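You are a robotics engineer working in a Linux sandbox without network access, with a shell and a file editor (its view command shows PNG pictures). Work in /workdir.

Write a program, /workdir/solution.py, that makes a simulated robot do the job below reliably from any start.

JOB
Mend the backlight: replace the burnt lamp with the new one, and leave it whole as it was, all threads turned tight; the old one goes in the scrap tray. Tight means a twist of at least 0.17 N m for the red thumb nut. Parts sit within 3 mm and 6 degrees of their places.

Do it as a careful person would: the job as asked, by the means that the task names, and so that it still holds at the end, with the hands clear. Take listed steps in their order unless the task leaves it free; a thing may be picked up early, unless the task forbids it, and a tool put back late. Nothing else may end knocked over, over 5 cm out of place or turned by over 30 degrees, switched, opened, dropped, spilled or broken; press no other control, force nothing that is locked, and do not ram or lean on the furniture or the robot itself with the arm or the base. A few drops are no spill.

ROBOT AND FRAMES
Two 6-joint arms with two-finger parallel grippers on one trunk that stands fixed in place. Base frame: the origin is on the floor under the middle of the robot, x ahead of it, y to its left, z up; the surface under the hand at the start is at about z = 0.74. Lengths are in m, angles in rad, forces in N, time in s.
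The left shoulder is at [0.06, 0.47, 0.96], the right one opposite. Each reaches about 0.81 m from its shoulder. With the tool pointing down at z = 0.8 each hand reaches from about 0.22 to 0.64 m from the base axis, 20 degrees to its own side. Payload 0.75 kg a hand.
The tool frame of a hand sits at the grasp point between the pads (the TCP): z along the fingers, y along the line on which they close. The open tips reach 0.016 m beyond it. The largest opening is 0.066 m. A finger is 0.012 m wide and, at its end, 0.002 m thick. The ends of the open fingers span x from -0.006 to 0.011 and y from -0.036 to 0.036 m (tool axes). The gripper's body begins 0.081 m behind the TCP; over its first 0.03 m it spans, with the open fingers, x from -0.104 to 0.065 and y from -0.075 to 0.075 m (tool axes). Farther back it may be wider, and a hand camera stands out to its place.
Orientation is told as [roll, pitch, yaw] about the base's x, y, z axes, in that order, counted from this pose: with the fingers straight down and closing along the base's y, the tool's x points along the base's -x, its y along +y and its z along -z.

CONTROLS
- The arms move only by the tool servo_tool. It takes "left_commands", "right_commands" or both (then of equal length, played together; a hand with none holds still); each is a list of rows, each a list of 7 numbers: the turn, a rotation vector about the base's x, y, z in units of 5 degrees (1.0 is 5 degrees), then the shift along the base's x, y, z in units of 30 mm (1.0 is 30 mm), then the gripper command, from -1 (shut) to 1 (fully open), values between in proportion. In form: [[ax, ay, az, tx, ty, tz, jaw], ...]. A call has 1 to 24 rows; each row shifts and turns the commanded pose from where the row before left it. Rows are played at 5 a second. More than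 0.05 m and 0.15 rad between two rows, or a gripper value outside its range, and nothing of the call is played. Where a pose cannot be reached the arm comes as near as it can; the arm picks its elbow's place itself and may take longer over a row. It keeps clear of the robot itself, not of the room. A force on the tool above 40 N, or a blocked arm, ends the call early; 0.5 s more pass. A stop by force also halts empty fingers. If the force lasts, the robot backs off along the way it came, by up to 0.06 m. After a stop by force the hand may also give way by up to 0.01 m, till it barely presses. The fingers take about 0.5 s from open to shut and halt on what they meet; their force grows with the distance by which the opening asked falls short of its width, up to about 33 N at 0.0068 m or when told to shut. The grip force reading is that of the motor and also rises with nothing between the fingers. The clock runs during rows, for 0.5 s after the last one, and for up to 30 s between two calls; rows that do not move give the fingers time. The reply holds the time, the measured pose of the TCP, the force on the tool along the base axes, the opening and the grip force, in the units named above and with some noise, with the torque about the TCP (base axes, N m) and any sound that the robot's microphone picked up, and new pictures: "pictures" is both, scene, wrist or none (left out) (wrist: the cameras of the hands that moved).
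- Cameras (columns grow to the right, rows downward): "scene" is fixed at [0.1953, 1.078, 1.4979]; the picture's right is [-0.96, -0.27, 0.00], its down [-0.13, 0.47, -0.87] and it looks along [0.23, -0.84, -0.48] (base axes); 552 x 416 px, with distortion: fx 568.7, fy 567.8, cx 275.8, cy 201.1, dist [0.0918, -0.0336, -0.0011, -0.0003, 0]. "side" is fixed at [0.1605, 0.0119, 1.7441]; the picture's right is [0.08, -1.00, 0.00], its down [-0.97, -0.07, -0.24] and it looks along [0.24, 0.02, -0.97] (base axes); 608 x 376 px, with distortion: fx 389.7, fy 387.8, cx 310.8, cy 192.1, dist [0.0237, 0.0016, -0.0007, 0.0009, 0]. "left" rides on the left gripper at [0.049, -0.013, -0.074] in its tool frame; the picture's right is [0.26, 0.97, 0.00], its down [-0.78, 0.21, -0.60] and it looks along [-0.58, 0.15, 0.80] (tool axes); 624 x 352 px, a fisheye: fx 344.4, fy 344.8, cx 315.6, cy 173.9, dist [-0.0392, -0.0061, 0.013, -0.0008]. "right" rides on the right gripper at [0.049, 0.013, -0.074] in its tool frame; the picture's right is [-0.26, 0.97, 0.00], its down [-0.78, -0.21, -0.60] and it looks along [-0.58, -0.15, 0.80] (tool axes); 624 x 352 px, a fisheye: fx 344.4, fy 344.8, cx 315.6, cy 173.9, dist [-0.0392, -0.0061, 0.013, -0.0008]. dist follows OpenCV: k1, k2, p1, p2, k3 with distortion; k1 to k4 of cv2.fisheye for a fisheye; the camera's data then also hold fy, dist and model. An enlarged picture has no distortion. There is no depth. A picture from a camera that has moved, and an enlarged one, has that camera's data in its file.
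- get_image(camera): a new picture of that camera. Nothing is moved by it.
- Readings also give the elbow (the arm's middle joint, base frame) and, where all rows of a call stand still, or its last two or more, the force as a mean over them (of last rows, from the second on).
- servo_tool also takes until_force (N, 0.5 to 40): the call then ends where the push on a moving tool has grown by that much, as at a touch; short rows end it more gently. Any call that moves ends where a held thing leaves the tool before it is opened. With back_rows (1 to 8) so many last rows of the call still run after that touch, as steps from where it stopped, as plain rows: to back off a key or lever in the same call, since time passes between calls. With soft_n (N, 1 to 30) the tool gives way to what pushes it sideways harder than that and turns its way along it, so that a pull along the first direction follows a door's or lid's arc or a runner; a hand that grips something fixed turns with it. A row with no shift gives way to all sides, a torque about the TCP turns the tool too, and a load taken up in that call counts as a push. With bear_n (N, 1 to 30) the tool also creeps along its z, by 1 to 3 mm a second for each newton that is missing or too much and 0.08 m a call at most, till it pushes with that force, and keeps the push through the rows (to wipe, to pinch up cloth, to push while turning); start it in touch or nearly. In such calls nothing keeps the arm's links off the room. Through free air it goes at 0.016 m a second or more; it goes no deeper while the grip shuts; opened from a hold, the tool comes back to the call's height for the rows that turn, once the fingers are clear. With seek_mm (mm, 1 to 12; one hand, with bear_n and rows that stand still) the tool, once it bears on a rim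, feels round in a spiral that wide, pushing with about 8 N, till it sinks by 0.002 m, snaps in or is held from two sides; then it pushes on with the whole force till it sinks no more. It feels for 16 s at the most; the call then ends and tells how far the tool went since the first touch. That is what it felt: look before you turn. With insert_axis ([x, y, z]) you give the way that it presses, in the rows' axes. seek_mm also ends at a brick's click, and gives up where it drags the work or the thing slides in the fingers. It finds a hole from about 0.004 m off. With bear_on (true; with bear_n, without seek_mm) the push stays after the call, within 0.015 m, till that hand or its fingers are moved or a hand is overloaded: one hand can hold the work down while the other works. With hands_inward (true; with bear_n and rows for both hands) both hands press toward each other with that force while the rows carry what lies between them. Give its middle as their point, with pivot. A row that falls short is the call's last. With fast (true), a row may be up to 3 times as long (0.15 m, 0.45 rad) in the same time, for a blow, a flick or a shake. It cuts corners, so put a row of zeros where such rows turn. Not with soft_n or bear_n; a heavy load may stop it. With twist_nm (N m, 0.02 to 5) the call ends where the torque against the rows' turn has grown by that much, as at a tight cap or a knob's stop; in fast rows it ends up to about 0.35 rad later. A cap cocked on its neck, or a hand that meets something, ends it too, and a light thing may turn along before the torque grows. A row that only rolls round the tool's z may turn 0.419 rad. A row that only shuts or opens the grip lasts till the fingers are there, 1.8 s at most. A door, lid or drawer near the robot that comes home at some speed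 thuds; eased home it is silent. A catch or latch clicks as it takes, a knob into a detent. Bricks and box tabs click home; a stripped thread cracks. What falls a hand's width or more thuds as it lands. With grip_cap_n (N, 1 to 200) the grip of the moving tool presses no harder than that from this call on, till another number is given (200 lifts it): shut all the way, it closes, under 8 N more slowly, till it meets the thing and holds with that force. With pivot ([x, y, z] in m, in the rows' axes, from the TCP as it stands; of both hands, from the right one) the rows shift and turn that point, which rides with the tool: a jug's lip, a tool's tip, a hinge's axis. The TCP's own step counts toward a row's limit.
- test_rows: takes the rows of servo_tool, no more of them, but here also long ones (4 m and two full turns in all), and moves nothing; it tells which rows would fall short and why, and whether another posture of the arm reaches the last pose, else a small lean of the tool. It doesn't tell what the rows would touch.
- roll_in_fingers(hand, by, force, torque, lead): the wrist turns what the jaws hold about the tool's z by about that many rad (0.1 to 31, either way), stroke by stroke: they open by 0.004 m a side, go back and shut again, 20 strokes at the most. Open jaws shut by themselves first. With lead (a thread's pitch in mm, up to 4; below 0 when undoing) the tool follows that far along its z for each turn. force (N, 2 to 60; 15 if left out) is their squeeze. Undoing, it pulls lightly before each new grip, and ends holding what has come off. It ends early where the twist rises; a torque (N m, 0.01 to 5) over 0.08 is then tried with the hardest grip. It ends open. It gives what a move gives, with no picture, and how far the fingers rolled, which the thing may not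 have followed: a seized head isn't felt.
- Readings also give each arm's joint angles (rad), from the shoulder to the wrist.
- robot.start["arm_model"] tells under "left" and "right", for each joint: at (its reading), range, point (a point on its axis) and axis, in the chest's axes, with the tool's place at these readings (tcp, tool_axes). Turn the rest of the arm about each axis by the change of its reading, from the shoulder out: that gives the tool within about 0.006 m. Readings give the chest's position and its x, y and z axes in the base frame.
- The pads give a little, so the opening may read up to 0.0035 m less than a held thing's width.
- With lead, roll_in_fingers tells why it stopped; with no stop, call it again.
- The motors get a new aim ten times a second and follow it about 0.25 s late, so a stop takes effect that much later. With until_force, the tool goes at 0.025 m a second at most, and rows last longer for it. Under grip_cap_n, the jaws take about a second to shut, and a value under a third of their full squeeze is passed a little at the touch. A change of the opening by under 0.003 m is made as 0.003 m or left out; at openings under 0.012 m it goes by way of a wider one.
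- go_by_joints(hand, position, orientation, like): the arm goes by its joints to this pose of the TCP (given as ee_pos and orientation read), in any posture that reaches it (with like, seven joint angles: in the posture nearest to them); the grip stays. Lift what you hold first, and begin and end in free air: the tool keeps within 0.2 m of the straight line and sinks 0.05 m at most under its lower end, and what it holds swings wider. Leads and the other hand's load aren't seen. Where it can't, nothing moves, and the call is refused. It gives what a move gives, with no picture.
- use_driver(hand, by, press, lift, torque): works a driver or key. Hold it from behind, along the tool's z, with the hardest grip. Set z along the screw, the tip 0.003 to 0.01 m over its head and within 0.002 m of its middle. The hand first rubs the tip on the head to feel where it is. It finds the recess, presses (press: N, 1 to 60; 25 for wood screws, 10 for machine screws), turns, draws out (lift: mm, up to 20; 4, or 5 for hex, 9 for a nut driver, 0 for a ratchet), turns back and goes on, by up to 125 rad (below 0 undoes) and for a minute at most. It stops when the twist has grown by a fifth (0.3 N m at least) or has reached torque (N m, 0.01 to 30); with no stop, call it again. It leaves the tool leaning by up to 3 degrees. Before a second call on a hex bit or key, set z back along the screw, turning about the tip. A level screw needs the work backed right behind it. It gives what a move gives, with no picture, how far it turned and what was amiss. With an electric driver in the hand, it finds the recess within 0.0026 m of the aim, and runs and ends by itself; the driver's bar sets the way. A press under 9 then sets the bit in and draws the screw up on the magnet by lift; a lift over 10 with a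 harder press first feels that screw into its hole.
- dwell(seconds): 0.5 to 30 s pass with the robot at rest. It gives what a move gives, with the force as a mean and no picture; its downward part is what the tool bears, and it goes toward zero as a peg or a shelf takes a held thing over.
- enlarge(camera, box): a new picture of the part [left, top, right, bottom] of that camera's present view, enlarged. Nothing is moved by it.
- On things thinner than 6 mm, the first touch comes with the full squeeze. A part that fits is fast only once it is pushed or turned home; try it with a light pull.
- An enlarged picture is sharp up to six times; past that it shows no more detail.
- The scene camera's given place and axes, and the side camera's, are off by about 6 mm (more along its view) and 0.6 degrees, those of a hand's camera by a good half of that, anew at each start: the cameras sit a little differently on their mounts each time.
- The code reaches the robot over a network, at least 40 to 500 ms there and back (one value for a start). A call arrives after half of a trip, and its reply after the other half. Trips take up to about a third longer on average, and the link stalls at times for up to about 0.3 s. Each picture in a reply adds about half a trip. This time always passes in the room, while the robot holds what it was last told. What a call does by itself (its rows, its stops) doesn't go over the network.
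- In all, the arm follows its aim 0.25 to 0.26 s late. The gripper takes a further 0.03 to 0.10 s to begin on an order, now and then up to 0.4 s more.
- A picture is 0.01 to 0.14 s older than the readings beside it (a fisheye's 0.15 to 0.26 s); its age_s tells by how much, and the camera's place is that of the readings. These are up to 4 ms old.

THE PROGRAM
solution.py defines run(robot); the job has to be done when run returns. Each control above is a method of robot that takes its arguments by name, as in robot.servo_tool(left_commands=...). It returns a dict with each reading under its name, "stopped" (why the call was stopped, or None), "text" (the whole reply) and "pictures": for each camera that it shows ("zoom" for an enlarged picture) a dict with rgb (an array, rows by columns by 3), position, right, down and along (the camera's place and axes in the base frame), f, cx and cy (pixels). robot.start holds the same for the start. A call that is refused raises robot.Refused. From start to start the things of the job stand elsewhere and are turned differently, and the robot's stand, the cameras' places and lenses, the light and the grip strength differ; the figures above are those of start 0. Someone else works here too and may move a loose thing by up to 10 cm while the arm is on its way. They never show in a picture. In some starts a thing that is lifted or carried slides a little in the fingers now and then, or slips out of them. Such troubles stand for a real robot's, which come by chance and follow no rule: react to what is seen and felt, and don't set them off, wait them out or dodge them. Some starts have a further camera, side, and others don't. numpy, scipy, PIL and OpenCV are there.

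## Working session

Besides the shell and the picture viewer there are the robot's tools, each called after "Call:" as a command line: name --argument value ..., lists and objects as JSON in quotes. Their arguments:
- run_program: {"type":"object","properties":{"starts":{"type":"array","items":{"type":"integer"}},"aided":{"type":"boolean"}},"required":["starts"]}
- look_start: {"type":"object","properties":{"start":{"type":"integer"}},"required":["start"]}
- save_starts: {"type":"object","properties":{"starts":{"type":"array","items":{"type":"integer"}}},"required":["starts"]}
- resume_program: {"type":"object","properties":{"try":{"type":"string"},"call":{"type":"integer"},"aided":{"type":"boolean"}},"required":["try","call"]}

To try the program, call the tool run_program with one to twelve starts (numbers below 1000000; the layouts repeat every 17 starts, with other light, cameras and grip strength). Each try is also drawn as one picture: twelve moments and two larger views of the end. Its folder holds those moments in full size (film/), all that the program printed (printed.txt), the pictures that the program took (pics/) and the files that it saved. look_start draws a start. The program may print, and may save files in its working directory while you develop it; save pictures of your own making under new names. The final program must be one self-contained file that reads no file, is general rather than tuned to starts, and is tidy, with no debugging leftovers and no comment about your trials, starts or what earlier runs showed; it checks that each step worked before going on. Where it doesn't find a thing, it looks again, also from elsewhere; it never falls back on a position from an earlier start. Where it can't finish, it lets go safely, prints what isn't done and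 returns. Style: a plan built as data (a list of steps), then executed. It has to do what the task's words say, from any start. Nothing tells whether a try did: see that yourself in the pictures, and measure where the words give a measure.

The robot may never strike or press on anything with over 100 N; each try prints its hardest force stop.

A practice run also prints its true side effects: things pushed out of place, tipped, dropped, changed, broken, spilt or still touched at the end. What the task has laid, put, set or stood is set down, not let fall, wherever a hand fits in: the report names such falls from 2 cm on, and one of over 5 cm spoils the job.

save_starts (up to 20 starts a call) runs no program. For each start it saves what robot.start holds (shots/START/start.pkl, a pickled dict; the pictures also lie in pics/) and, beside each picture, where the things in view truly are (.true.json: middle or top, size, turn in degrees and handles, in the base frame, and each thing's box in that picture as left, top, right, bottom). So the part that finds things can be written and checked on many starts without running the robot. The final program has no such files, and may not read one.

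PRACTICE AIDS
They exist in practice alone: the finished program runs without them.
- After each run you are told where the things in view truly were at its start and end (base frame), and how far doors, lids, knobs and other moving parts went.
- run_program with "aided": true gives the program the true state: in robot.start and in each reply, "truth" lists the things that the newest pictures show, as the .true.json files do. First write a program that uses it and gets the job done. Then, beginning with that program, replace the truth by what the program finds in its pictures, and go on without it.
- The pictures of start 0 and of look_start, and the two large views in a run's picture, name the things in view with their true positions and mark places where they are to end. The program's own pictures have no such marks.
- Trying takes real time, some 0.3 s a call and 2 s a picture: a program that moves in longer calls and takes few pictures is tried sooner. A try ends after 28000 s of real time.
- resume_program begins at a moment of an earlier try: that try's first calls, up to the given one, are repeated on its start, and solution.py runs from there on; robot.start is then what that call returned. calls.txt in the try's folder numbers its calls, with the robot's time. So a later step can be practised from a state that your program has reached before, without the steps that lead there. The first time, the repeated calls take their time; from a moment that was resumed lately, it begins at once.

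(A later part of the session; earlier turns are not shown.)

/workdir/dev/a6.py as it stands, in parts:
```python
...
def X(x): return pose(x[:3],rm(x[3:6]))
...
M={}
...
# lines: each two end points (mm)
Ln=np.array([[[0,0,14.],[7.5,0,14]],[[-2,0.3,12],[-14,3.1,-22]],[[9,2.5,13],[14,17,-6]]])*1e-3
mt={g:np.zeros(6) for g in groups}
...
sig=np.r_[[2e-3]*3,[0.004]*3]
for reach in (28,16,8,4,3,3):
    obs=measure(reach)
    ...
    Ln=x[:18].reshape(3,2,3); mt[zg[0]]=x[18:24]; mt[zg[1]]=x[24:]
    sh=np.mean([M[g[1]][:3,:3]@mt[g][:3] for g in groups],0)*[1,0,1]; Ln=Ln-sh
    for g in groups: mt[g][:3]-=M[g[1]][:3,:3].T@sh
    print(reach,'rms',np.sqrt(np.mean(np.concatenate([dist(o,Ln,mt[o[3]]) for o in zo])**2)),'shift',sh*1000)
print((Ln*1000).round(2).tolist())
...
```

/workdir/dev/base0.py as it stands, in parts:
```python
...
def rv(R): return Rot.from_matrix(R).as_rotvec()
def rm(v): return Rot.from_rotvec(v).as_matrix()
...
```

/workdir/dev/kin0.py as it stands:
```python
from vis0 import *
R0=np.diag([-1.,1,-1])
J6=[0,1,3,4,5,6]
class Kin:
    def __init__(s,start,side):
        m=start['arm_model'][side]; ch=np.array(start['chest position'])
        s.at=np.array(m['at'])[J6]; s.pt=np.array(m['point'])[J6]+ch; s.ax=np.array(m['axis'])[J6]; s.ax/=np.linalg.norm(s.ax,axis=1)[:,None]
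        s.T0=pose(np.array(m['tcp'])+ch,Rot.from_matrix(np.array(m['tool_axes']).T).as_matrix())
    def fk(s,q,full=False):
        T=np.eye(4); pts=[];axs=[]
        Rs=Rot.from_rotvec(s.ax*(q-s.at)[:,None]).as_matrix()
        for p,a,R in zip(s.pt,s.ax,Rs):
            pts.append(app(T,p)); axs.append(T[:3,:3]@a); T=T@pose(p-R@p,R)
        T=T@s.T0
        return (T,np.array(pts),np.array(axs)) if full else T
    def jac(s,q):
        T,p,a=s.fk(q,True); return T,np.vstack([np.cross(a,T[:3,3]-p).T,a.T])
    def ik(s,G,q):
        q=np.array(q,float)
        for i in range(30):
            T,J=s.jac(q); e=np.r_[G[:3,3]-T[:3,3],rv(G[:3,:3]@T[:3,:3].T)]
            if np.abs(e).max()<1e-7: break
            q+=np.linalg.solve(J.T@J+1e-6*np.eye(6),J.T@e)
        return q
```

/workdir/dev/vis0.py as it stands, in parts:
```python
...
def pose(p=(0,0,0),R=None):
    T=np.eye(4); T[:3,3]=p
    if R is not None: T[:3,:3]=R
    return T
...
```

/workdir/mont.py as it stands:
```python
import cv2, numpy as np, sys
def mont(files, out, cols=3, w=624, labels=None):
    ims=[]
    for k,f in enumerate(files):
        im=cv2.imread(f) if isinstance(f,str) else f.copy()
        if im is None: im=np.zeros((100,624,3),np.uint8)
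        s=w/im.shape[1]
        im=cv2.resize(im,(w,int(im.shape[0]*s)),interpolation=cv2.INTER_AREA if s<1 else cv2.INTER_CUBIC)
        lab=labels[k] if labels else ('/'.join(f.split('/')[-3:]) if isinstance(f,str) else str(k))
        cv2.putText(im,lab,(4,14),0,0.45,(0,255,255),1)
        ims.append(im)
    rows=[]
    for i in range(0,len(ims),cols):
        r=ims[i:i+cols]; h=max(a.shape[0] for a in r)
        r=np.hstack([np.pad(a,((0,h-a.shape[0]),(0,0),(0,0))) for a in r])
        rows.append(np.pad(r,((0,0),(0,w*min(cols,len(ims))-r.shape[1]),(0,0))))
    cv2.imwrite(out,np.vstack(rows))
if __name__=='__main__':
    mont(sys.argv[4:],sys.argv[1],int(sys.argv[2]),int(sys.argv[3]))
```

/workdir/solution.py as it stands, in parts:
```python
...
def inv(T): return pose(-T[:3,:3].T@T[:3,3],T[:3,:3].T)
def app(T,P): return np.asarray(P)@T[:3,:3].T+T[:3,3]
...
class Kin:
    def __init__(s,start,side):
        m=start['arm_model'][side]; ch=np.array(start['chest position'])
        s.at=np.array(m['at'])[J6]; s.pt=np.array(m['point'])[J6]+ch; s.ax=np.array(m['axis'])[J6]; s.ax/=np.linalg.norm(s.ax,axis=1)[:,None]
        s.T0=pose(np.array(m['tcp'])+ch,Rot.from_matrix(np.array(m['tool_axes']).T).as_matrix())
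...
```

View /workdir/view/m.png

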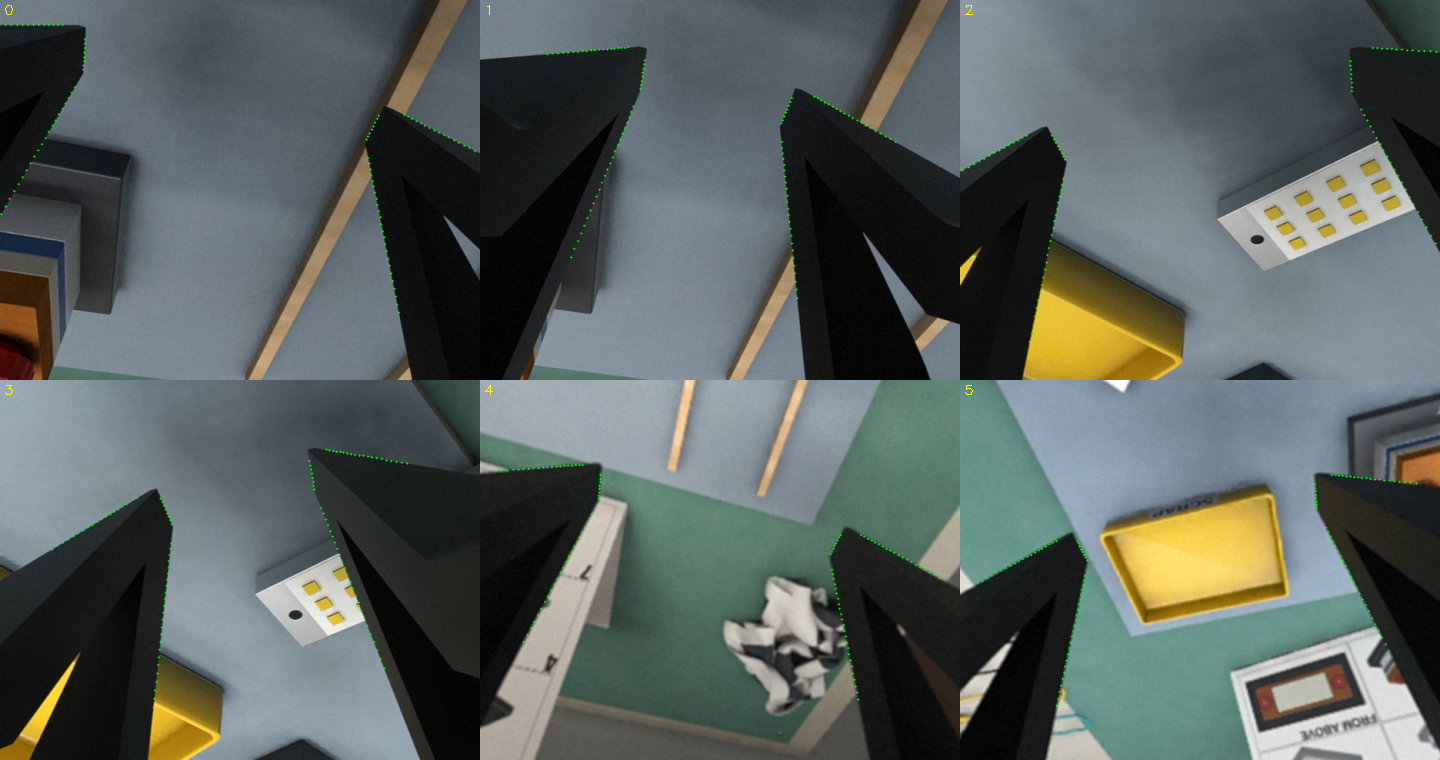

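```bash
cd /workdir && python3 - <<'E'
s=open('dev/a6.py').read()
old=s[s.index("    sh=np.mean([M[g[1]]"):s.index("    print(reach,'rms'")]
new='''    Gs=[M[g[1]]@X(mt[g])@inv(M[g[1]]) for g in groups]; ry=np.mean([rv(G[:3,:3])[1] for G in Gs]); Gi=pose([0,0,0],rm([0,-ry,0]))
    sh=np.mean([(Gi@M[g[1]]@X(mt[g])-M[g[1]])[:3,3] for g in groups],0)*[1,0,1]; Gi[:3,3]-=sh; Ln=app(Gi,Ln)
    for g in groups:
        D=inv(M[g[1]])@Gi@M[g[1]]@X(mt[g]); mt[g]=np.r_[D[:3,3],rv(D[:3,:3])]
'''
s=s.replace(old,new).replace("(28,16,8,4,3,3)","(28,16,8,4,3,3,3,3,3)").replace("Ln=np.array([[[0,0,14.],[7.5,0,14]],[[-2,0.3,12],[-14,3.1,-22]],[[9,2.5,13],[14,17,-6]]])","Ln=np.array([[[0,-.2,14.5],[6.6,-.1,15]],[[-2.3,0.24,10],[-14,3.65,-24]],[[9.7,3.35,11.5],[14.3,12.6,-9.7]]])")
open('dev/a6.py','w').write(s)
E
python3 dev/a6.py
```

```text
left [ 48.6054 -12.8138 -74.043 ] [-0.5438 -0.4185  1.264 ]
right [ 48.5623  12.9185 -73.9256] [-0.4482 -0.5824  1.759 ]
28 rms 4.428253508660199 shift [ 0.3117  0.     -1.2195]
16 rms 1.9711771176016075 shift [-0.1398  0.      0.6445]
8 rms 0.35442955097849294 shift [0.03   0.     0.1478]
4 rms 0.28271010088856546 shift [0.0204 0.     0.1049]
3 rms 0.20569864237229937 shift [ 0.1571  0.     -0.4833]
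3 rms 0.2048946562994032 shift [0.0062 0.     0.0143]
3 rms 0.20492146191599617 shift [0.0006 0.     0.0002]
3 rms 0.20516517704752704 shift [ 0.0011  0.     -0.0008]
3 rms 0.20509796738059413 shift [ 0.0017  0.     -0.0018]
[[[-0.11, -0.2, 15.76], [5.98, -0.11, 16.01]], [[-2.91, 0.3, 10.8], [-15.12, 3.74, -22.83]], [[9.42, 3.41, 12.24], [13.69, 12.64, -9.01]]]
[ 0.      0.8455 -0.     -0.013  -0.054   0.0789] [2.5657 2.3431 3.4486 0.0544 0.516  0.436 ]
[(('z5', 'left'), array([-4.97,  2.16,  0.71, -0.12,  0.64, -0.36])), (('z5', 'right'), array([-2.67, -0.5 ,  4.62,  0.05, -0.13,  0.38])), ((19, 'left'), array([ 0.15, -1.69,  0.44,  0.02,  0.02, -0.14])), ((19, 'right'), array([ 0.19,  0.96,  2.14,  0.02, -0.04,  0.03])), ((2, 'left'), array([ 0.81,  0.29, -1.95, -0.02,  0.06, -0.02])), ((2, 'right'), array([-0.15, -2.89, -4.59,  0.  , -0.05,  0.27])), ((5, 'left'), array([-5.06,  2.73,  0.66, -0.03,  0.41, -0.36])), ((5, 'right'), array([-2.72, -0.59,  4.73,  0.  , -0.02,  0.34]))]
```

```bash
cd /workdir && cat > dev/p1_geom.py <<'E'
import cv2
import numpy as np
from scipy.spatial.transform import Rotation


class Failed(Exception):
    """A step could not be done."""


# ---------------------------------------------------------------- poses

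def rotmat(v):
    return cv2.Rodrigues(np.asarray(v, float))[0]


def rotvec(R):
    return Rotation.from_matrix(R[:3, :3]).as_rotvec()


def pose(p=(0, 0, 0), R=None):
    T = np.eye(4)
    T[:3, 3] = p
    if R is not None:
        T[:3, :3] = R[:3, :3]
    return T


def shift(x=0.0, y=0.0, z=0.0):
    return pose((x, y, z))


def turn(x=0.0, y=0.0, z=0.0):
    return pose(R=rotmat((x, y, z)))


def level(p, yaw):
    return pose(p, rotmat((0, 0, yaw)))


def twist(x):
    return pose(x[:3], rotmat(x[3:]))


def untwist(T):
    return np.r_[T[:3, 3], rotvec(T)]


def inv(T):
    return pose(-T[:3, :3].T @ T[:3, 3], T[:3, :3].T)


def apply(T, P):
    return np.asarray(P, float) @ T[:3, :3].T + T[:3, 3]


def adjoint(T):
    """Maps a small motion given in the frame T into the frame that T is given in."""
    R = T[:3, :3]
    return np.block([[R, np.cross(T[:3, 3], R.T).T], [np.zeros((3, 3)), R]])


def gap(T, goal):
    """Shift and turn, in the outer axes, that take T to the goal."""
    return np.r_[goal[:3, 3] - T[:3, 3], rotvec(goal[:3, :3] @ T[:3, :3].T)]


def yaw_of(T):
    return np.arctan2(T[1, 0] - T[0, 1], T[0, 0] + T[1, 1])


def tilt_of(T):
    return np.arccos(np.clip(T[2, 2], -1, 1))


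def wrap(angle, period=2 * np.pi):
    return (angle + period / 2) % period - period / 2


def norm(v):
    return float(np.linalg.norm(v))


def spread(xy, z, tilt, yaw):
    """Covariance of a pose in its own frame."""
    return np.diag(np.square([xy, xy, z, tilt, tilt, yaw]))


DOWN = pose(R=np.diag([-1.0, 1.0, -1.0]))
E
cat > dev/p2_vis.py <<'E'


# ---------------------------------------------------------------- pictures

CUES = {  # from the logarithms of red, green and blue: greater on the thing than beside it
    "warm": lambda r, g, b: r - b,
    "red": lambda r, g, b: 1.5 * (r - g),
    "light": lambda r, g, b: 1.5 * g,
    "dark": lambda r, g, b: -g,
    "slate": lambda r, g, b: 1.5 * (r - b) - g,
}


def sample(image, uv):
    flat = uv.reshape(len(uv), -1, 2).astype(np.float32)
    out = cv2.remap(image, flat[..., 0], flat[..., 1], cv2.INTER_LINEAR, borderMode=cv2.BORDER_REPLICATE)
    return out.reshape(uv.shape[:-1] + image.shape[2:])


class View:
    """An undistorted picture with its camera."""

    def __init__(self, picture):
        self.rgb = picture["rgb"].astype(np.float32)
        self.f = picture["f"]
        self.centre = np.array([picture["cx"], picture["cy"]])
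        axes = np.column_stack([picture[k] for k in ("right", "down", "along")])
        self.camera = pose(picture["position"], Rotation.from_matrix(axes).as_matrix())
        self.doubt = spread(0.008, 0.012, 0.012, 0.012)
        self.free = np.ones(self.rgb.shape[:2], np.uint8)
        self.logs = np.log(cv2.GaussianBlur(self.rgb, (0, 0), 0.8) + 12)

    def project(self, P):
        return P[..., :2] / np.maximum(P[..., 2:], 1e-4) * self.f + self.centre

    def cue(self, name):
        return CUES[name](*cv2.split(self.logs))

    def sees(self, uv):
        inside = (uv > 4).all(-1) & (uv < np.array(self.free.shape[::-1]) - 5).all(-1)
        inside[inside] = self.free[uv[inside, 1].astype(int), uv[inside, 0].astype(int)] > 0
        return inside

    def mask_out(self, P, margin=4):
        """Leaves the outline of these points (camera frame) out of all fits."""
        hull = cv2.convexHull(np.clip(self.project(P), -2e4, 2e4).astype(np.int32))
        cv2.fillConvexPoly(self.free, hull, 0)
        cv2.polylines(self.free, [hull], True, 0, 2 * margin)


# An outline is a list of (cue, points, tangents, outward normals) in the thing's frame.

def line_edge(cue, a, b, outward, step=0.002):
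    a, b = np.array(a, float), np.array(b, float)
    n = max(3, int(norm(b - a) / step))
    P = a + ((np.arange(n) + 0.5) / n)[:, None] * (b - a)
    return cue, P, np.tile((b - a) / norm(b - a), (n, 1)), np.tile(np.array(outward, float), (n, 1))


def box_edges(cue, half, low, high, eye, hole=False, walls=True):
    """Outline of an upright block, or of a window: the foot of each wall in sight, else its top."""
    edges = []
    for axis in (0, 1):
        for side in (-1, 1):
            mid, along, outward = np.zeros((3, 3))
            mid[axis], along[1 - axis] = side * half[axis], half[1 - axis] - 0.0015
            outward[axis] = -side if hole else side
            in_sight = (eye - mid) @ outward > 0
            mid[2] = low if in_sight else high
            if walls or not in_sight:
                edges.append(line_edge(cue, mid - along, mid + along, outward, 0.0025))
    return edges


def round_edge(cue, centre, radius, low, high, eye, hole=False, n=40):
    """Outline of an upright cylinder, or of a bore."""
    a = (np.arange(n) + 0.5) * 2 * np.pi / n
    radial = np.column_stack([np.cos(a), np.sin(a), np.zeros(n)])
    P = np.r_[centre, 0] + radius * radial
    outward = -radial if hole else radial
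    P[:, 2] = np.where(((eye - P) * outward).sum(1) > 0, low, high)
    return cue, P, np.cross([0, 0, 1], radial), outward


def unhidden(edges, eye, blocks):
    """Drops the points that blocks, given as (low corner, high corner), hide from the eye."""
    kept = []
    for cue, P, tangent, outward in edges:
        seen = np.ones(len(P), bool)
        for Q in (P, P + 0.001 * outward):
            ray = np.where(np.abs(eye - Q) < 1e-9, 1e-9, eye - Q)
            for low, high in blocks:
                a, b = (np.add(low, 3e-4) - Q) / ray, (np.subtract(high, 3e-4) - Q) / ray
                enter, leave = np.minimum(a, b).max(1), np.maximum(a, b).min(1)
                seen &= ~((enter < leave) & (leave > 0) & (enter < 1))
        kept.append((cue, P[seen], tangent[seen], outward[seen]))
    return kept


class Fit:
    """Fits an outline to a picture. `seen` is the thing's pose in the camera's frame."""

    def __init__(self, view, outline, guess, doubt):
        self.view, self.outline, self.guess, self.doubt = view, outline, guess, doubt
        self.seen, self.left, self.share, self.count = guess, doubt, 0.0, 0
        self.cues = {}
        if not self._lay_out():
            return
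        J = self._slopes()
        reach = 3 * np.sqrt(np.einsum("ij,jk,ik->i", J, doubt, J).mean())
        if reach > 9:
            self._search(min(reach, 90))
        for span in (10, 7, 5, 3, 3):
            if span < reach + 3 and self._lay_out():
                self._solve(*self._find_edges(span), span / 2.5)
        if self._lay_out():
            target, weight = self._find_edges(3)
            miss = ((target - self.uv) * self.normal).sum(1)
            self.hits = (np.abs(miss) < 1.2) & (weight > 0.3)
            self.share, self.count = self.hits.mean(), int(self.hits.sum())

    def good(self, share=0.55, count=25):
        return self.share >= share and self.count >= count

    def _lay_out(self):
        """Projects the outline; keeps the points that the picture shows."""
        view, T = self.view, self.seen
        edges = self.outline(inv(T)[:3, 3])
        names = np.concatenate([[e[0]] * len(e[1]) for e in edges])
        P, tangent, outward = (np.vstack([e[i] for e in edges]) for i in (1, 2, 3))
        uv = view.project(apply(T, P))
        along = view.project(apply(T, P + 1e-4 * tangent)) - uv
        normal = along[:, ::-1] * [1, -1] / (np.linalg.norm(along, axis=1, keepdims=True) + 1e-12)
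        normal *= np.sign(((view.project(apply(T, P + 1e-4 * outward)) - uv) * normal).sum(1, keepdims=True))
        keep = view.sees(uv) & (apply(T, P)[:, 2] > 0.015)
        self.names, self.P, self.uv, self.normal = names[keep], P[keep], uv[keep], normal[keep]
        for name in set(self.names) - set(self.cues):
            self.cues[name] = view.cue(name)
        return keep.sum() >= 8

    def _slopes(self):
        """How far each edge point moves along its normal per small motion of the thing."""
        Q = apply(self.seen, self.P)
        g = self.view.f / Q[:, 2:] * np.column_stack([self.normal, -(self.normal * Q[:, :2]).sum(1) / Q[:, 2]])
        return np.hstack([g, np.cross(Q, g)])

    def _search(self, reach):
        """Slides, turns and scales the outline over the blurred picture."""
        steps = np.arange(-reach, reach + 1, 3.0)
        slides = np.stack(np.meshgrid(steps, steps), -1).reshape(-1, 2)
        free = cv2.erode(self.view.free, np.ones((7, 7), np.uint8))[..., None]
        slopes = {name: np.dstack(np.gradient(cv2.GaussianBlur(image, (0, 0), 3))[::-1]) * free
                  for name, image in self.cues.items()}
        pick = np.arange(len(self.P)) % (1 + len(self.P) // 160) == 0
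        middle, best = self.uv.mean(0), (-np.inf,)
        turns = np.linspace(-1, 1, 7) * min(0.14, 3 * np.sqrt(np.trace(self.doubt[3:, 3:]) / 2))
        for angle in turns:
            for scale in (0.94, 1.0, 1.06) if reach > 25 else (1.0,):
                moved = scale * (self.uv - middle) @ rotmat((0, 0, angle))[:2, :2].T + middle
                score = -0.02 * np.square(slides / reach).sum(1) * pick.sum() / 10
                for name, slope in slopes.items():
                    k = pick & (self.names == name)
                    if k.any():
                        fall = -(sample(slope, moved[k] + slides[:, None]) * self.normal[k]).sum(2)
                        score = score + np.clip(fall, -0.03, 0.07).sum(1)
                if score.max() > best[0]:
                    best = score.max(), moved + slides[score.argmax()]
        self._solve(best[1], np.ones(len(self.P)), 30, noise=1.0)

    def _find_edges(self, span):
        steps = np.arange(-span - 1, span + 1.01, 0.5)
        sideways = np.arange(-2, 3)[:, None] * (self.normal[:, ::-1] * [1, -1])[:, None, None]
        grid = self.uv[:, None, None] + steps[:, None, None] * self.normal[:, None, None] + sideways
        profile = np.zeros(grid.shape[:2])
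        for name, image in self.cues.items():
            if (self.names == name).any():
                profile[self.names == name] = sample(image, grid[self.names == name]).mean(2)
        fall, at = profile[:, :-4] - profile[:, 4:], steps[2:-2]
        best = (np.minimum(fall, 0.5) + 0.1 * fall - 0.1 * (at / span) ** 2).argmax(1)
        offset, strength = at[best], fall[np.arange(len(best)), best]
        if span <= 3:
            colour = sample(self.view.rgb, grid).mean(2)
            change = np.square(colour[:, 2:] - colour[:, :-2]).sum(2) * (np.abs(steps[1:-1] - offset[:, None]) < 1.6)
            offset = (change * steps[1:-1]).sum(1) / (change.sum(1) + 1e-9)
        return self.uv + offset[:, None] * self.normal, np.clip(strength / 0.2 - 0.25, 0, 1)

    def _solve(self, target, weight, scale, noise=None):
        prior = np.linalg.inv(self.doubt)
        noise = noise or 1.0 + scale / 2  # px; neighbours share their errors
        for _ in range(5):
            miss = ((target - self.view.project(apply(self.seen, self.P))) * self.normal).sum(1)
            w = weight / (1 + (miss / scale) ** 2) ** 2 / noise ** 2
            J = self._slopes()
            self.left = np.linalg.inv(J.T @ (J * w[:, None]) + prior)
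            step = self.left @ (J.T @ (w * miss) + prior @ untwist(self.guess @ inv(self.seen)))
            self.seen = twist(step) @ self.seen
E
cat > dev/p3_arm.py <<'E'


# ---------------------------------------------------------------- arms

JOINTS = [0, 1, 3, 4, 5, 6]
MOUNT = {"left": twist([0.04858, -0.01287, -0.07398, -0.5438, -0.4185, 1.2640]),
         "right": twist([0.04858, 0.01287, -0.07398, -0.4482, -0.5824, 1.7590])}
PLAY = np.array([0.003, 0.013, 0.006, 0.0035, 0.006, 0.003])  # rad that a command runs ahead of its joint
SAG = np.array([0.0, -0.016, -0.008, 0.0, 0.0, 0.0])  # rad between command and joint under the arm's weight
TIP = 0.016  # fingertips beyond the TCP
PAD = 0.003  # middle of the fingertips along the tool's x
OPEN = 0.066
FINGER_LINES = 1e-3 * np.array([[[0.0, -0.2, 15.8], [6.5, -0.1, 16.0], [0, -1, 1]],
                                [[-2.9, 0.3, 10.8], [-13.3, 3.2, -17.8], [-1, -1, 0]],
                                [[9.4, 3.4, 12.2], [13.0, 11.2, -5.6], [1, 1, 1]]])
FINGER_HULL = 1e-3 * np.array([[-1.5, -0.3, 16], [9, -0.3, 16], [9, 2, 16], [-1.5, 2, 16], [-22, 5, -42],
                               [24, 5, -42], [20, 27, -40], [-20, 27, -40], [14, 30, -18], [14, 42, -30]])
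BOX_WIDE, BOX_NEAR, BOX_TIPS = [70, 0, 554, 352], [130, 20, 490, 230], [205, 30, 425, 200]


class Arm:
    """One arm: its kinematics, what its camera has taught about their errors, and its moves."""

    def __init__(self, robot, side):
        self.robot, self.side = robot, side
        model, chest = robot.start["arm_model"][side], np.array(robot.start["chest position"])
        self.home = np.array(model["at"])[JOINTS]
        self.limits = np.array(model["range"])[JOINTS]
        self.points = np.array(model["point"])[JOINTS] + chest
        self.axes = np.array(model["axis"])[JOINTS]
        self.axes /= np.linalg.norm(self.axes, axis=1, keepdims=True)
        axes = Rotation.from_matrix(np.array(model["tool_axes"]).T).as_matrix()
        self.home_tool = pose(np.array(model["tcp"]) + chest, axes)
        # errors: six joint offsets, the shoulder's place, the camera's seat, two wrist joints' give
        self.errors = np.zeros(17)
        self.doubt = np.diag(np.square([0.04] + [0.025] * 5 + [0.012] * 3 + [0.0035] * 3 + [0.006] * 3 + [0.05] * 2))
        self.lead = np.zeros(6)  # where each joint's command stands within its play
        self.q = self.home
        self._read(robot.start)
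        self.opening = self.width

    # -- kinematics

    def _chain(self, q):
        T, points, axes = np.eye(4), [], []
        for point, axis, angle in zip(self.points, self.axes, q - self.home):
            points.append(apply(T, point))
            axes.append(T[:3, :3] @ axis)
            R = rotmat(axis * angle)
            T = T @ pose(point - R @ point, R)
        T = T @ self.home_tool
        return T, np.vstack([np.cross(axes, T[:3, 3] - points).T, np.transpose(axes)])

    def _true(self, q, errors):
        J = self._chain(q)[1]
        q = q + errors[:6] + np.r_[0, 0, 0, errors[15:] * J[2, 3:5], 0]
        T, J = self._chain(q)
        return pose(errors[6:9]) @ T, J

    def _seat(self, errors):
        return MOUNT[self.side] @ twist(errors[9:15])

    def solve(self, goal, q=None, true=True):
        """Joint readings that put the tool at the goal, or None."""
        q = np.array(self.q if q is None else q)
        for _ in range(40):
            T, J = self._true(q, self.errors) if true else self._chain(q)
            miss = gap(T, goal)
            if np.abs(miss).max() < 2e-6:
                return q
            step = np.linalg.solve(J.T @ J + 1e-6 * np.eye(6), J.T @ miss)
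            q += step * min(1.0, 0.4 / np.abs(step).max())
            q[2] = max(q[2], 0.22)
        return None

    @property
    def tool(self):
        return self._true(self.q, self.errors)[0]

    @property
    def seat(self):
        return self._seat(self.errors)

    # -- readings and pictures

    def _read(self, reply):
        side = self.side
        self.reply = reply
        self.width = reply[side + "_gripper_width"]
        self.force = np.array(reply[side + "_ft_force"])
        q = np.array(reply[side + "_joint angles"])[JOINTS]
        R = Rotation.from_euler("xyz", reply[side + "_orientation"]).as_matrix() @ DOWN[:3, :3]
        self._refine(q, pose(reply[side + "_ee_pos"], R), 6e-4)

    def _refine(self, q, tool, turn_noise):
        """Blends the coarse joint readings with the finer reading of the tool's pose."""
        T, J = self._chain(q)
        w = 1 / np.square([1e-4] * 3 + [turn_noise] * 3)
        self.q = q + np.linalg.solve(J.T @ (J * w[:, None]) + np.eye(6) / 1e-3 ** 2, J.T @ (w * gap(T, tool)))

    def look(self, box=BOX_NEAR):
        view = View(self.robot.enlarge(camera=self.side, box=box)["pictures"]["zoom"])
        before = self.q
        self._refine(self.q, view.camera @ inv(MOUNT[self.side]), 1e-4)
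        self.lead = np.clip(self.lead - (self.q - before), -PLAY, PLAY)
        view.camera = self.tool @ self.seat
        view.slopes = self._slopes(lambda errors: self._true(self.q, errors)[0] @ self._seat(errors))
        J = adjoint(inv(view.camera) @ pose(self.tool[:3, 3])) @ self._chain(self.q)[1]
        view.doubt = view.slopes @ self.doubt @ view.slopes.T + J @ J.T * 8e-4 ** 2 + spread(2e-4, 2e-4, 1e-3, 1e-3)
        view.bare = view.free.copy()
        for side in (-1, 1):
            view.mask_out(apply(inv(self.seat), (FINGER_HULL + [0, self.width / 2, 0]) * [1, side, 1]))
        return view

    def _slopes(self, camera):
        back = inv(camera(self.errors))
        return np.transpose([untwist(back @ camera(self.errors + step)) / 1e-5 for step in 1e-5 * np.eye(17)])

    def _learn(self, slopes, fit):
        gain = self.doubt @ slopes.T @ np.linalg.inv(fit.doubt)
        self.errors = self.errors + gain @ untwist(fit.guess @ inv(fit.seen))
        self.doubt = self.doubt - gain @ (fit.doubt - fit.left) @ gain.T

    def learn_from(self, view, outline, place, share=0.55):
        """Fits a thing of known place, and learns the arm's errors from it."""
        fit = Fit(view, outline, inv(view.camera) @ place, view.doubt)
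        if fit.good(share, 40):
            self._learn(view.slopes, fit)
        return fit

    def learn_seat(self):
        """Finds how the camera sits on its mount from the outline of the open fingers."""
        def fingers(eye):
            return [line_edge("dark", *((line + [[0, self.width / 2, 0]] * 2 + [[0, 0, 0]]) if False else
                                        (line + np.outer([1, 1, 0], [0, self.width / 2, 0]))) * [1, side, 1], 0.001)
                    for side in (-1, 1) for line in FINGER_LINES]
        view = self.look()
        view.free = view.bare
        slopes = self._slopes(self._seat)
        fit = Fit(view, fingers, inv(self.seat), slopes @ self.doubt @ slopes.T + spread(1e-4, 1e-4, 2e-4, 2e-4))
        if fit.good(0.75):
            self._learn(slopes, fit)
        return fit

    # -- moves

    def call(self, name, **arguments):
        self._read(getattr(self.robot, name)(**arguments))
        return self.reply

    def play(self, rows, **options):
        rows = [[float(v) for v in row] + [self.opening / OPEN * 2 - 1] for row in rows]
        for first in range(0, len(rows), 24):
            self.call("servo_tool", **{self.side + "_commands": rows[first:first + 24]}, **options)
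            if self.reply["stopped"]:
                break
        return self.reply["stopped"]

    def rest(self, rows=1, **options):
        return self.play(np.zeros((rows, 6)), **options)

    def jaws(self, opening, **options):
        self.opening = min(opening, OPEN)
        self.rest(3, **options)

    def follow(self, path, **options):
        """Drives through joint readings, one a row, taking up each joint's play as it sets off."""
        start, lead, last = self.q, self.lead, self.q
        command = self._chain(start + SAG + lead)[0]
        rows = []
        for q in path:
            way = np.sign(q - last) * (np.abs(q - last) > 2e-4)
            lead = np.where(way * lead < 0.85 * PLAY * np.abs(way), 0.85 * PLAY * way, lead)
            aim = self._chain(q + SAG + lead)[0]
            step = gap(command, aim)
            parts = int(max(norm(step[:3]) / 0.048, norm(step[3:]) / 0.145)) + 1
            rows += [np.r_[step[3:] / np.radians(5), step[:3] / 0.03] / parts] * parts
            command, last = aim, q
        stopped = self.play(rows, **options)
        self.lead = np.zeros(6) if stopped else np.clip(last + lead - self.q, -PLAY, PLAY)
        return stopped

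    def glide(self, goal, speed=0.15, **options):
        """Takes the TCP to the goal in a straight line, easing in and out."""
        start, end = self.tool, self.posture(goal)
        if end is None:
            raise Failed("the %s hand cannot reach %s" % (self.side, goal[:3, 3].round(3)))
        length = norm(goal[:3, 3] - start[:3, 3])
        n = int(max(length / (0.2 * speed), np.abs(end - self.q).max() / min(0.13, speed)) * 1.2) + 1
        path = []
        for t in np.arange(1, n + 1) / n:
            t -= np.sin(2 * np.pi * t) / (8 * np.pi)
            q = self.q + t * (end - self.q)
            straight = self.solve(pose(start[:3, 3] + t * (goal - start)[:3, 3], self._true(q, self.errors)[0]), q)
            path.append(q if straight is None else straight)
        return self.follow(path, **options)

    def posture(self, goal):
        """Joint readings for the goal with the elbow up and bent, or None."""
        towards = goal[:3, 3] - self.points[1]
        heading = np.arctan2(towards[1], towards[0])
        roll = wrap(yaw_of(goal @ DOWN) - heading)
        q = self.solve(goal, [heading * self.axes[0, 2], 0.6, 1.1, 0.0, 1.45, roll])
        if q is None or q[2] < 0.42 or (q < self.limits[:, 0] + 0.04).any() or (q > self.limits[:, 1] - 0.04).any():
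            return None
        return q

    def settle(self, goal, within=0.0007, tries=8):
        """Creeps up to the goal until the readings put the tool there."""
        for _ in range(tries):
            miss = gap(self.tool, goal)
            if norm(miss[:3]) < within and norm(miss[3:]) < 12 * within:
                return True
            q = self.solve(goal)
            if q is None:
                break
            self.follow([np.where(np.abs(q - self.q) > 6e-4, q, self.q)])
        return False

    def go(self, goal, within=0.003, speed=0.15):
        if self.glide(goal, speed):
            raise Failed("the %s hand was stopped on its way" % self.side)
        self.settle(goal, within, 4 if within > 0.001 else 8)
E
cat > dev/p4_shapes.py <<'E'


# ---------------------------------------------------------------- the parts (x along a part, z up from its foot)

PLATE = (0.080, 0.028)
WINDOW = (0.050, 0.022)
BASE, BASE_TOP = (0.095, 0.045), 0.016
STUD, STUD_TOP = 0.068, 0.075
PILE = 0.048
NUT_RADIUS, NUT_HEIGHT = 0.012, 0.014


def block(half, low, high, x=0.0):
    return (x - half[0], -half[1], low), (x + half[0], half[1], high)


def frame_edges(top, eye, others=()):
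    """Outline of the wooden frame whose top face lies at that height."""
    (a, b), (c, d), low = PLATE, WINDOW, top - 0.012
    bars = [((-a, -b, low), (a, -d, top)), ((-a, d, low), (a, b, top)),
            ((-a, -b, low), (-c, b, top)), ((c, -b, low), (a, b, top))]
    edges = box_edges("warm", PLATE, low, top, eye) + box_edges("warm", WINDOW, low, top, eye, hole=True)
    return unhidden(edges, eye, bars + list(others))


def base_edges(eye, others=()):
    return unhidden(box_edges("slate", BASE, 0, BASE_TOP - 0.001, eye, walls=False), eye, others)


def whole_outline(eye):
    top = BASE_TOP + PILE
    nuts = [block((0.013, 0.013), top, top + 0.015, x) for x in (-STUD, STUD)]
    return frame_edges(top, eye, nuts) + base_edges(eye, nuts + [block(PLATE, BASE_TOP, top)])


def nut_outline(eye):
    return [round_edge("red", (0, 0), NUT_RADIUS - 0.0003, 0.002, NUT_HEIGHT - 0.0005, eye, n=60)]
E
cat > dev/dbg.py <<'E'

import pickle
np.set_printoptions(precision=4, suppress=True, linewidth=200)
LOG=[]
def mm(v): return (np.asarray(v)*1000).round(1).tolist()
def dg(v): return np.degrees(v).round(2).tolist()
def draw(fit,name):
    im=fit.view.rgb[...,::-1].astype(np.uint8).copy(); im[fit.view.free==0,0]=90
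    if hasattr(fit,'hits') and len(fit.hits)==len(fit.uv):
        for u,g in zip(fit.uv,fit.hits): cv2.circle(im,tuple(int(round(x)) for x in u),1,(0,255,0) if g else (0,0,255),-1)
    cv2.imwrite(name+'.png',im)
def keep(view,name,**k):
    cv2.imwrite(name+'.png',view.rgb[...,::-1].astype(np.uint8)); LOG.append(dict(name=name,f=view.f,c=view.centre,camera=view.camera,doubt=view.doubt,**k))
def dump(): pickle.dump(LOG,open('log.pkl','wb'))
def brief(r):
    return ' | '.join(l for l in r['text'].split('\n') if not any(l.startswith(k) for k in ('chest','left_elbow','right_elbow')) and 'joints allow' not in l and 'joint angles' not in l and not l.startswith(OTHER[0]))
OTHER=['right_']
def state(arms): return repr({a.side:(a.errors.tolist(),a.doubt.tolist(),a.opening) for a in arms})
E
cat > dev/e4.py <<'E'
def run(robot):
    L=Arm(robot,'left'); R=Arm(robot,'right')
    B=level([0.475,0.14,0.748],-np.pi/2)
    def at(p,yaw=0,roll=0,pitch=0): return pose(p)@turn(z=np.radians(yaw))@turn(y=np.radians(pitch))@turn(x=np.radians(roll))@DOWN
    R.go(at([0.30,-0.3,0.98]),0.02)
    c=B[:3,3]
    k=0
    for p,o in (([-0.04,0,0.2],(0,0,0)),([0,0.04,0.15],(-90,0,0)),([-0.08,0,0.14],(0,0,-15)),([0,0.0,0.15],(60,10,0)),([-0.02,0.04,0.15],(-45,0,10))):
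        G=at(c+p,*o); L.glide(G); print('glide miss',mm(gap(L.tool,G)[:3]),dg(gap(L.tool,G)[3:])); L.rest()
        if k<2:
            f=L.learn_seat(); print('seat',f.share,f.count,mm(L.errors[9:12]),dg(L.errors[12:15])); draw(f,'seat%d'%k)
        v=L.look(); f=L.learn_from(v,whole_outline,B); d=untwist(f.guess@inv(f.seen)); print('cal',f.share,f.count,mm(d[:3]),dg(d[3:]),'err',dg(L.errors[:6]),mm(L.errors[6:12]),dg(L.errors[12:15]),L.errors[15:]); draw(f,'cal%d'%k); k+=1
    N=B@shift(-STUD,0,0.064); n=N[:3,3]
    L.jaws(0.036)
    G=at(n+[0,0,0.05],-30); L.go(G,0.001)
    for z in (0.05,0.035,0.019):
        G=at(n+[0,0,z],-30); L.glide(G,0.03); print('glide miss',mm(gap(L.tool,G)[:3]),dg(gap(L.tool,G)[3:]))
        for i in range(6):
            if L.settle(G,0.0004,1): break
            print('  settle miss',mm(gap(L.tool,G)[:3]),dg(gap(L.tool,G)[3:]),mm(L.lead))
        v=L.look(); f=L.learn_from(v,whole_outline,B); d=untwist(f.guess@inv(f.seen)); print('cal',f.share,f.count,mm(d[:3]),dg(d[3:])); draw(f,'cal%d'%k); k+=1
    def nut(tag):
        v=L.look(BOX_TIPS); g=inv(v.camera)@N; f=Fit(v,nut_outline,g,adjoint(g)@spread(0.002,0.006,0.003,0.001)@adjoint(g).T); draw(f,tag)
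        print(tag,round(f.share,2),f.count,'world',mm((v.camera@f.seen)[:3,3]-n),'in tool',mm((L.seat@f.seen)[:3,3]),'tool',mm(L.tool[:3,3]-n),'q6',L.q[5].round(2))
    nut('nut0')
    for i in range(4):
        r=L.call('roll_in_fingers',hand='left',by=-6.28,force=15,lead=-1.0); print(brief(r)); nut('nut%d'%(i+1))
    print(state([L]))
E
cat > build.sh <<'E'
#!/bin/bash
cd /workdir; cat dev/p1_geom.py dev/p2_vis.py dev/p3_arm.py dev/p4_shapes.py dev/dbg.py "$@" > solution.py; python3 -m py_compile solution.py
E
chmod +x build.sh; ./build.sh dev/e4.py
python3 - <<'E'
import sys,pickle,types; sys.path.insert(0,'/workdir')
from solution import *
class Rb: start=pickle.load(open('/workdir/shots/2/start.pkl','rb'))
for s in ('left','right'):
    A=Arm(Rb,s); print(A.q,A.tool[:3,3], A.axes[0], A.posture(A.tool), A.posture(turn(z=0)@pose(A.tool[:3,3])@turn(z=1.0)@DOWN))
E
```

```text
[0.7157 0.1639 1.5821 0.0018 1.411  0.7125] [0.3619 0.2072 0.9941] [ 0.  0. -1.] [0.7157 0.1639 1.5821 0.0018 1.411  0.7125] [0.7161 0.154  1.5955 0.0009 1.3919 1.7153]
[0.9319 0.4087 1.0713 0.0034 1.677  0.9245] [ 0.3397 -0.0928  1.0389] [0. 0. 1.] [0.9319 0.4087 1.0713 0.0034 1.677  0.9245] [ 0.9334  0.3963  1.0908 -0.0001  1.6552 -0.0675]
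```

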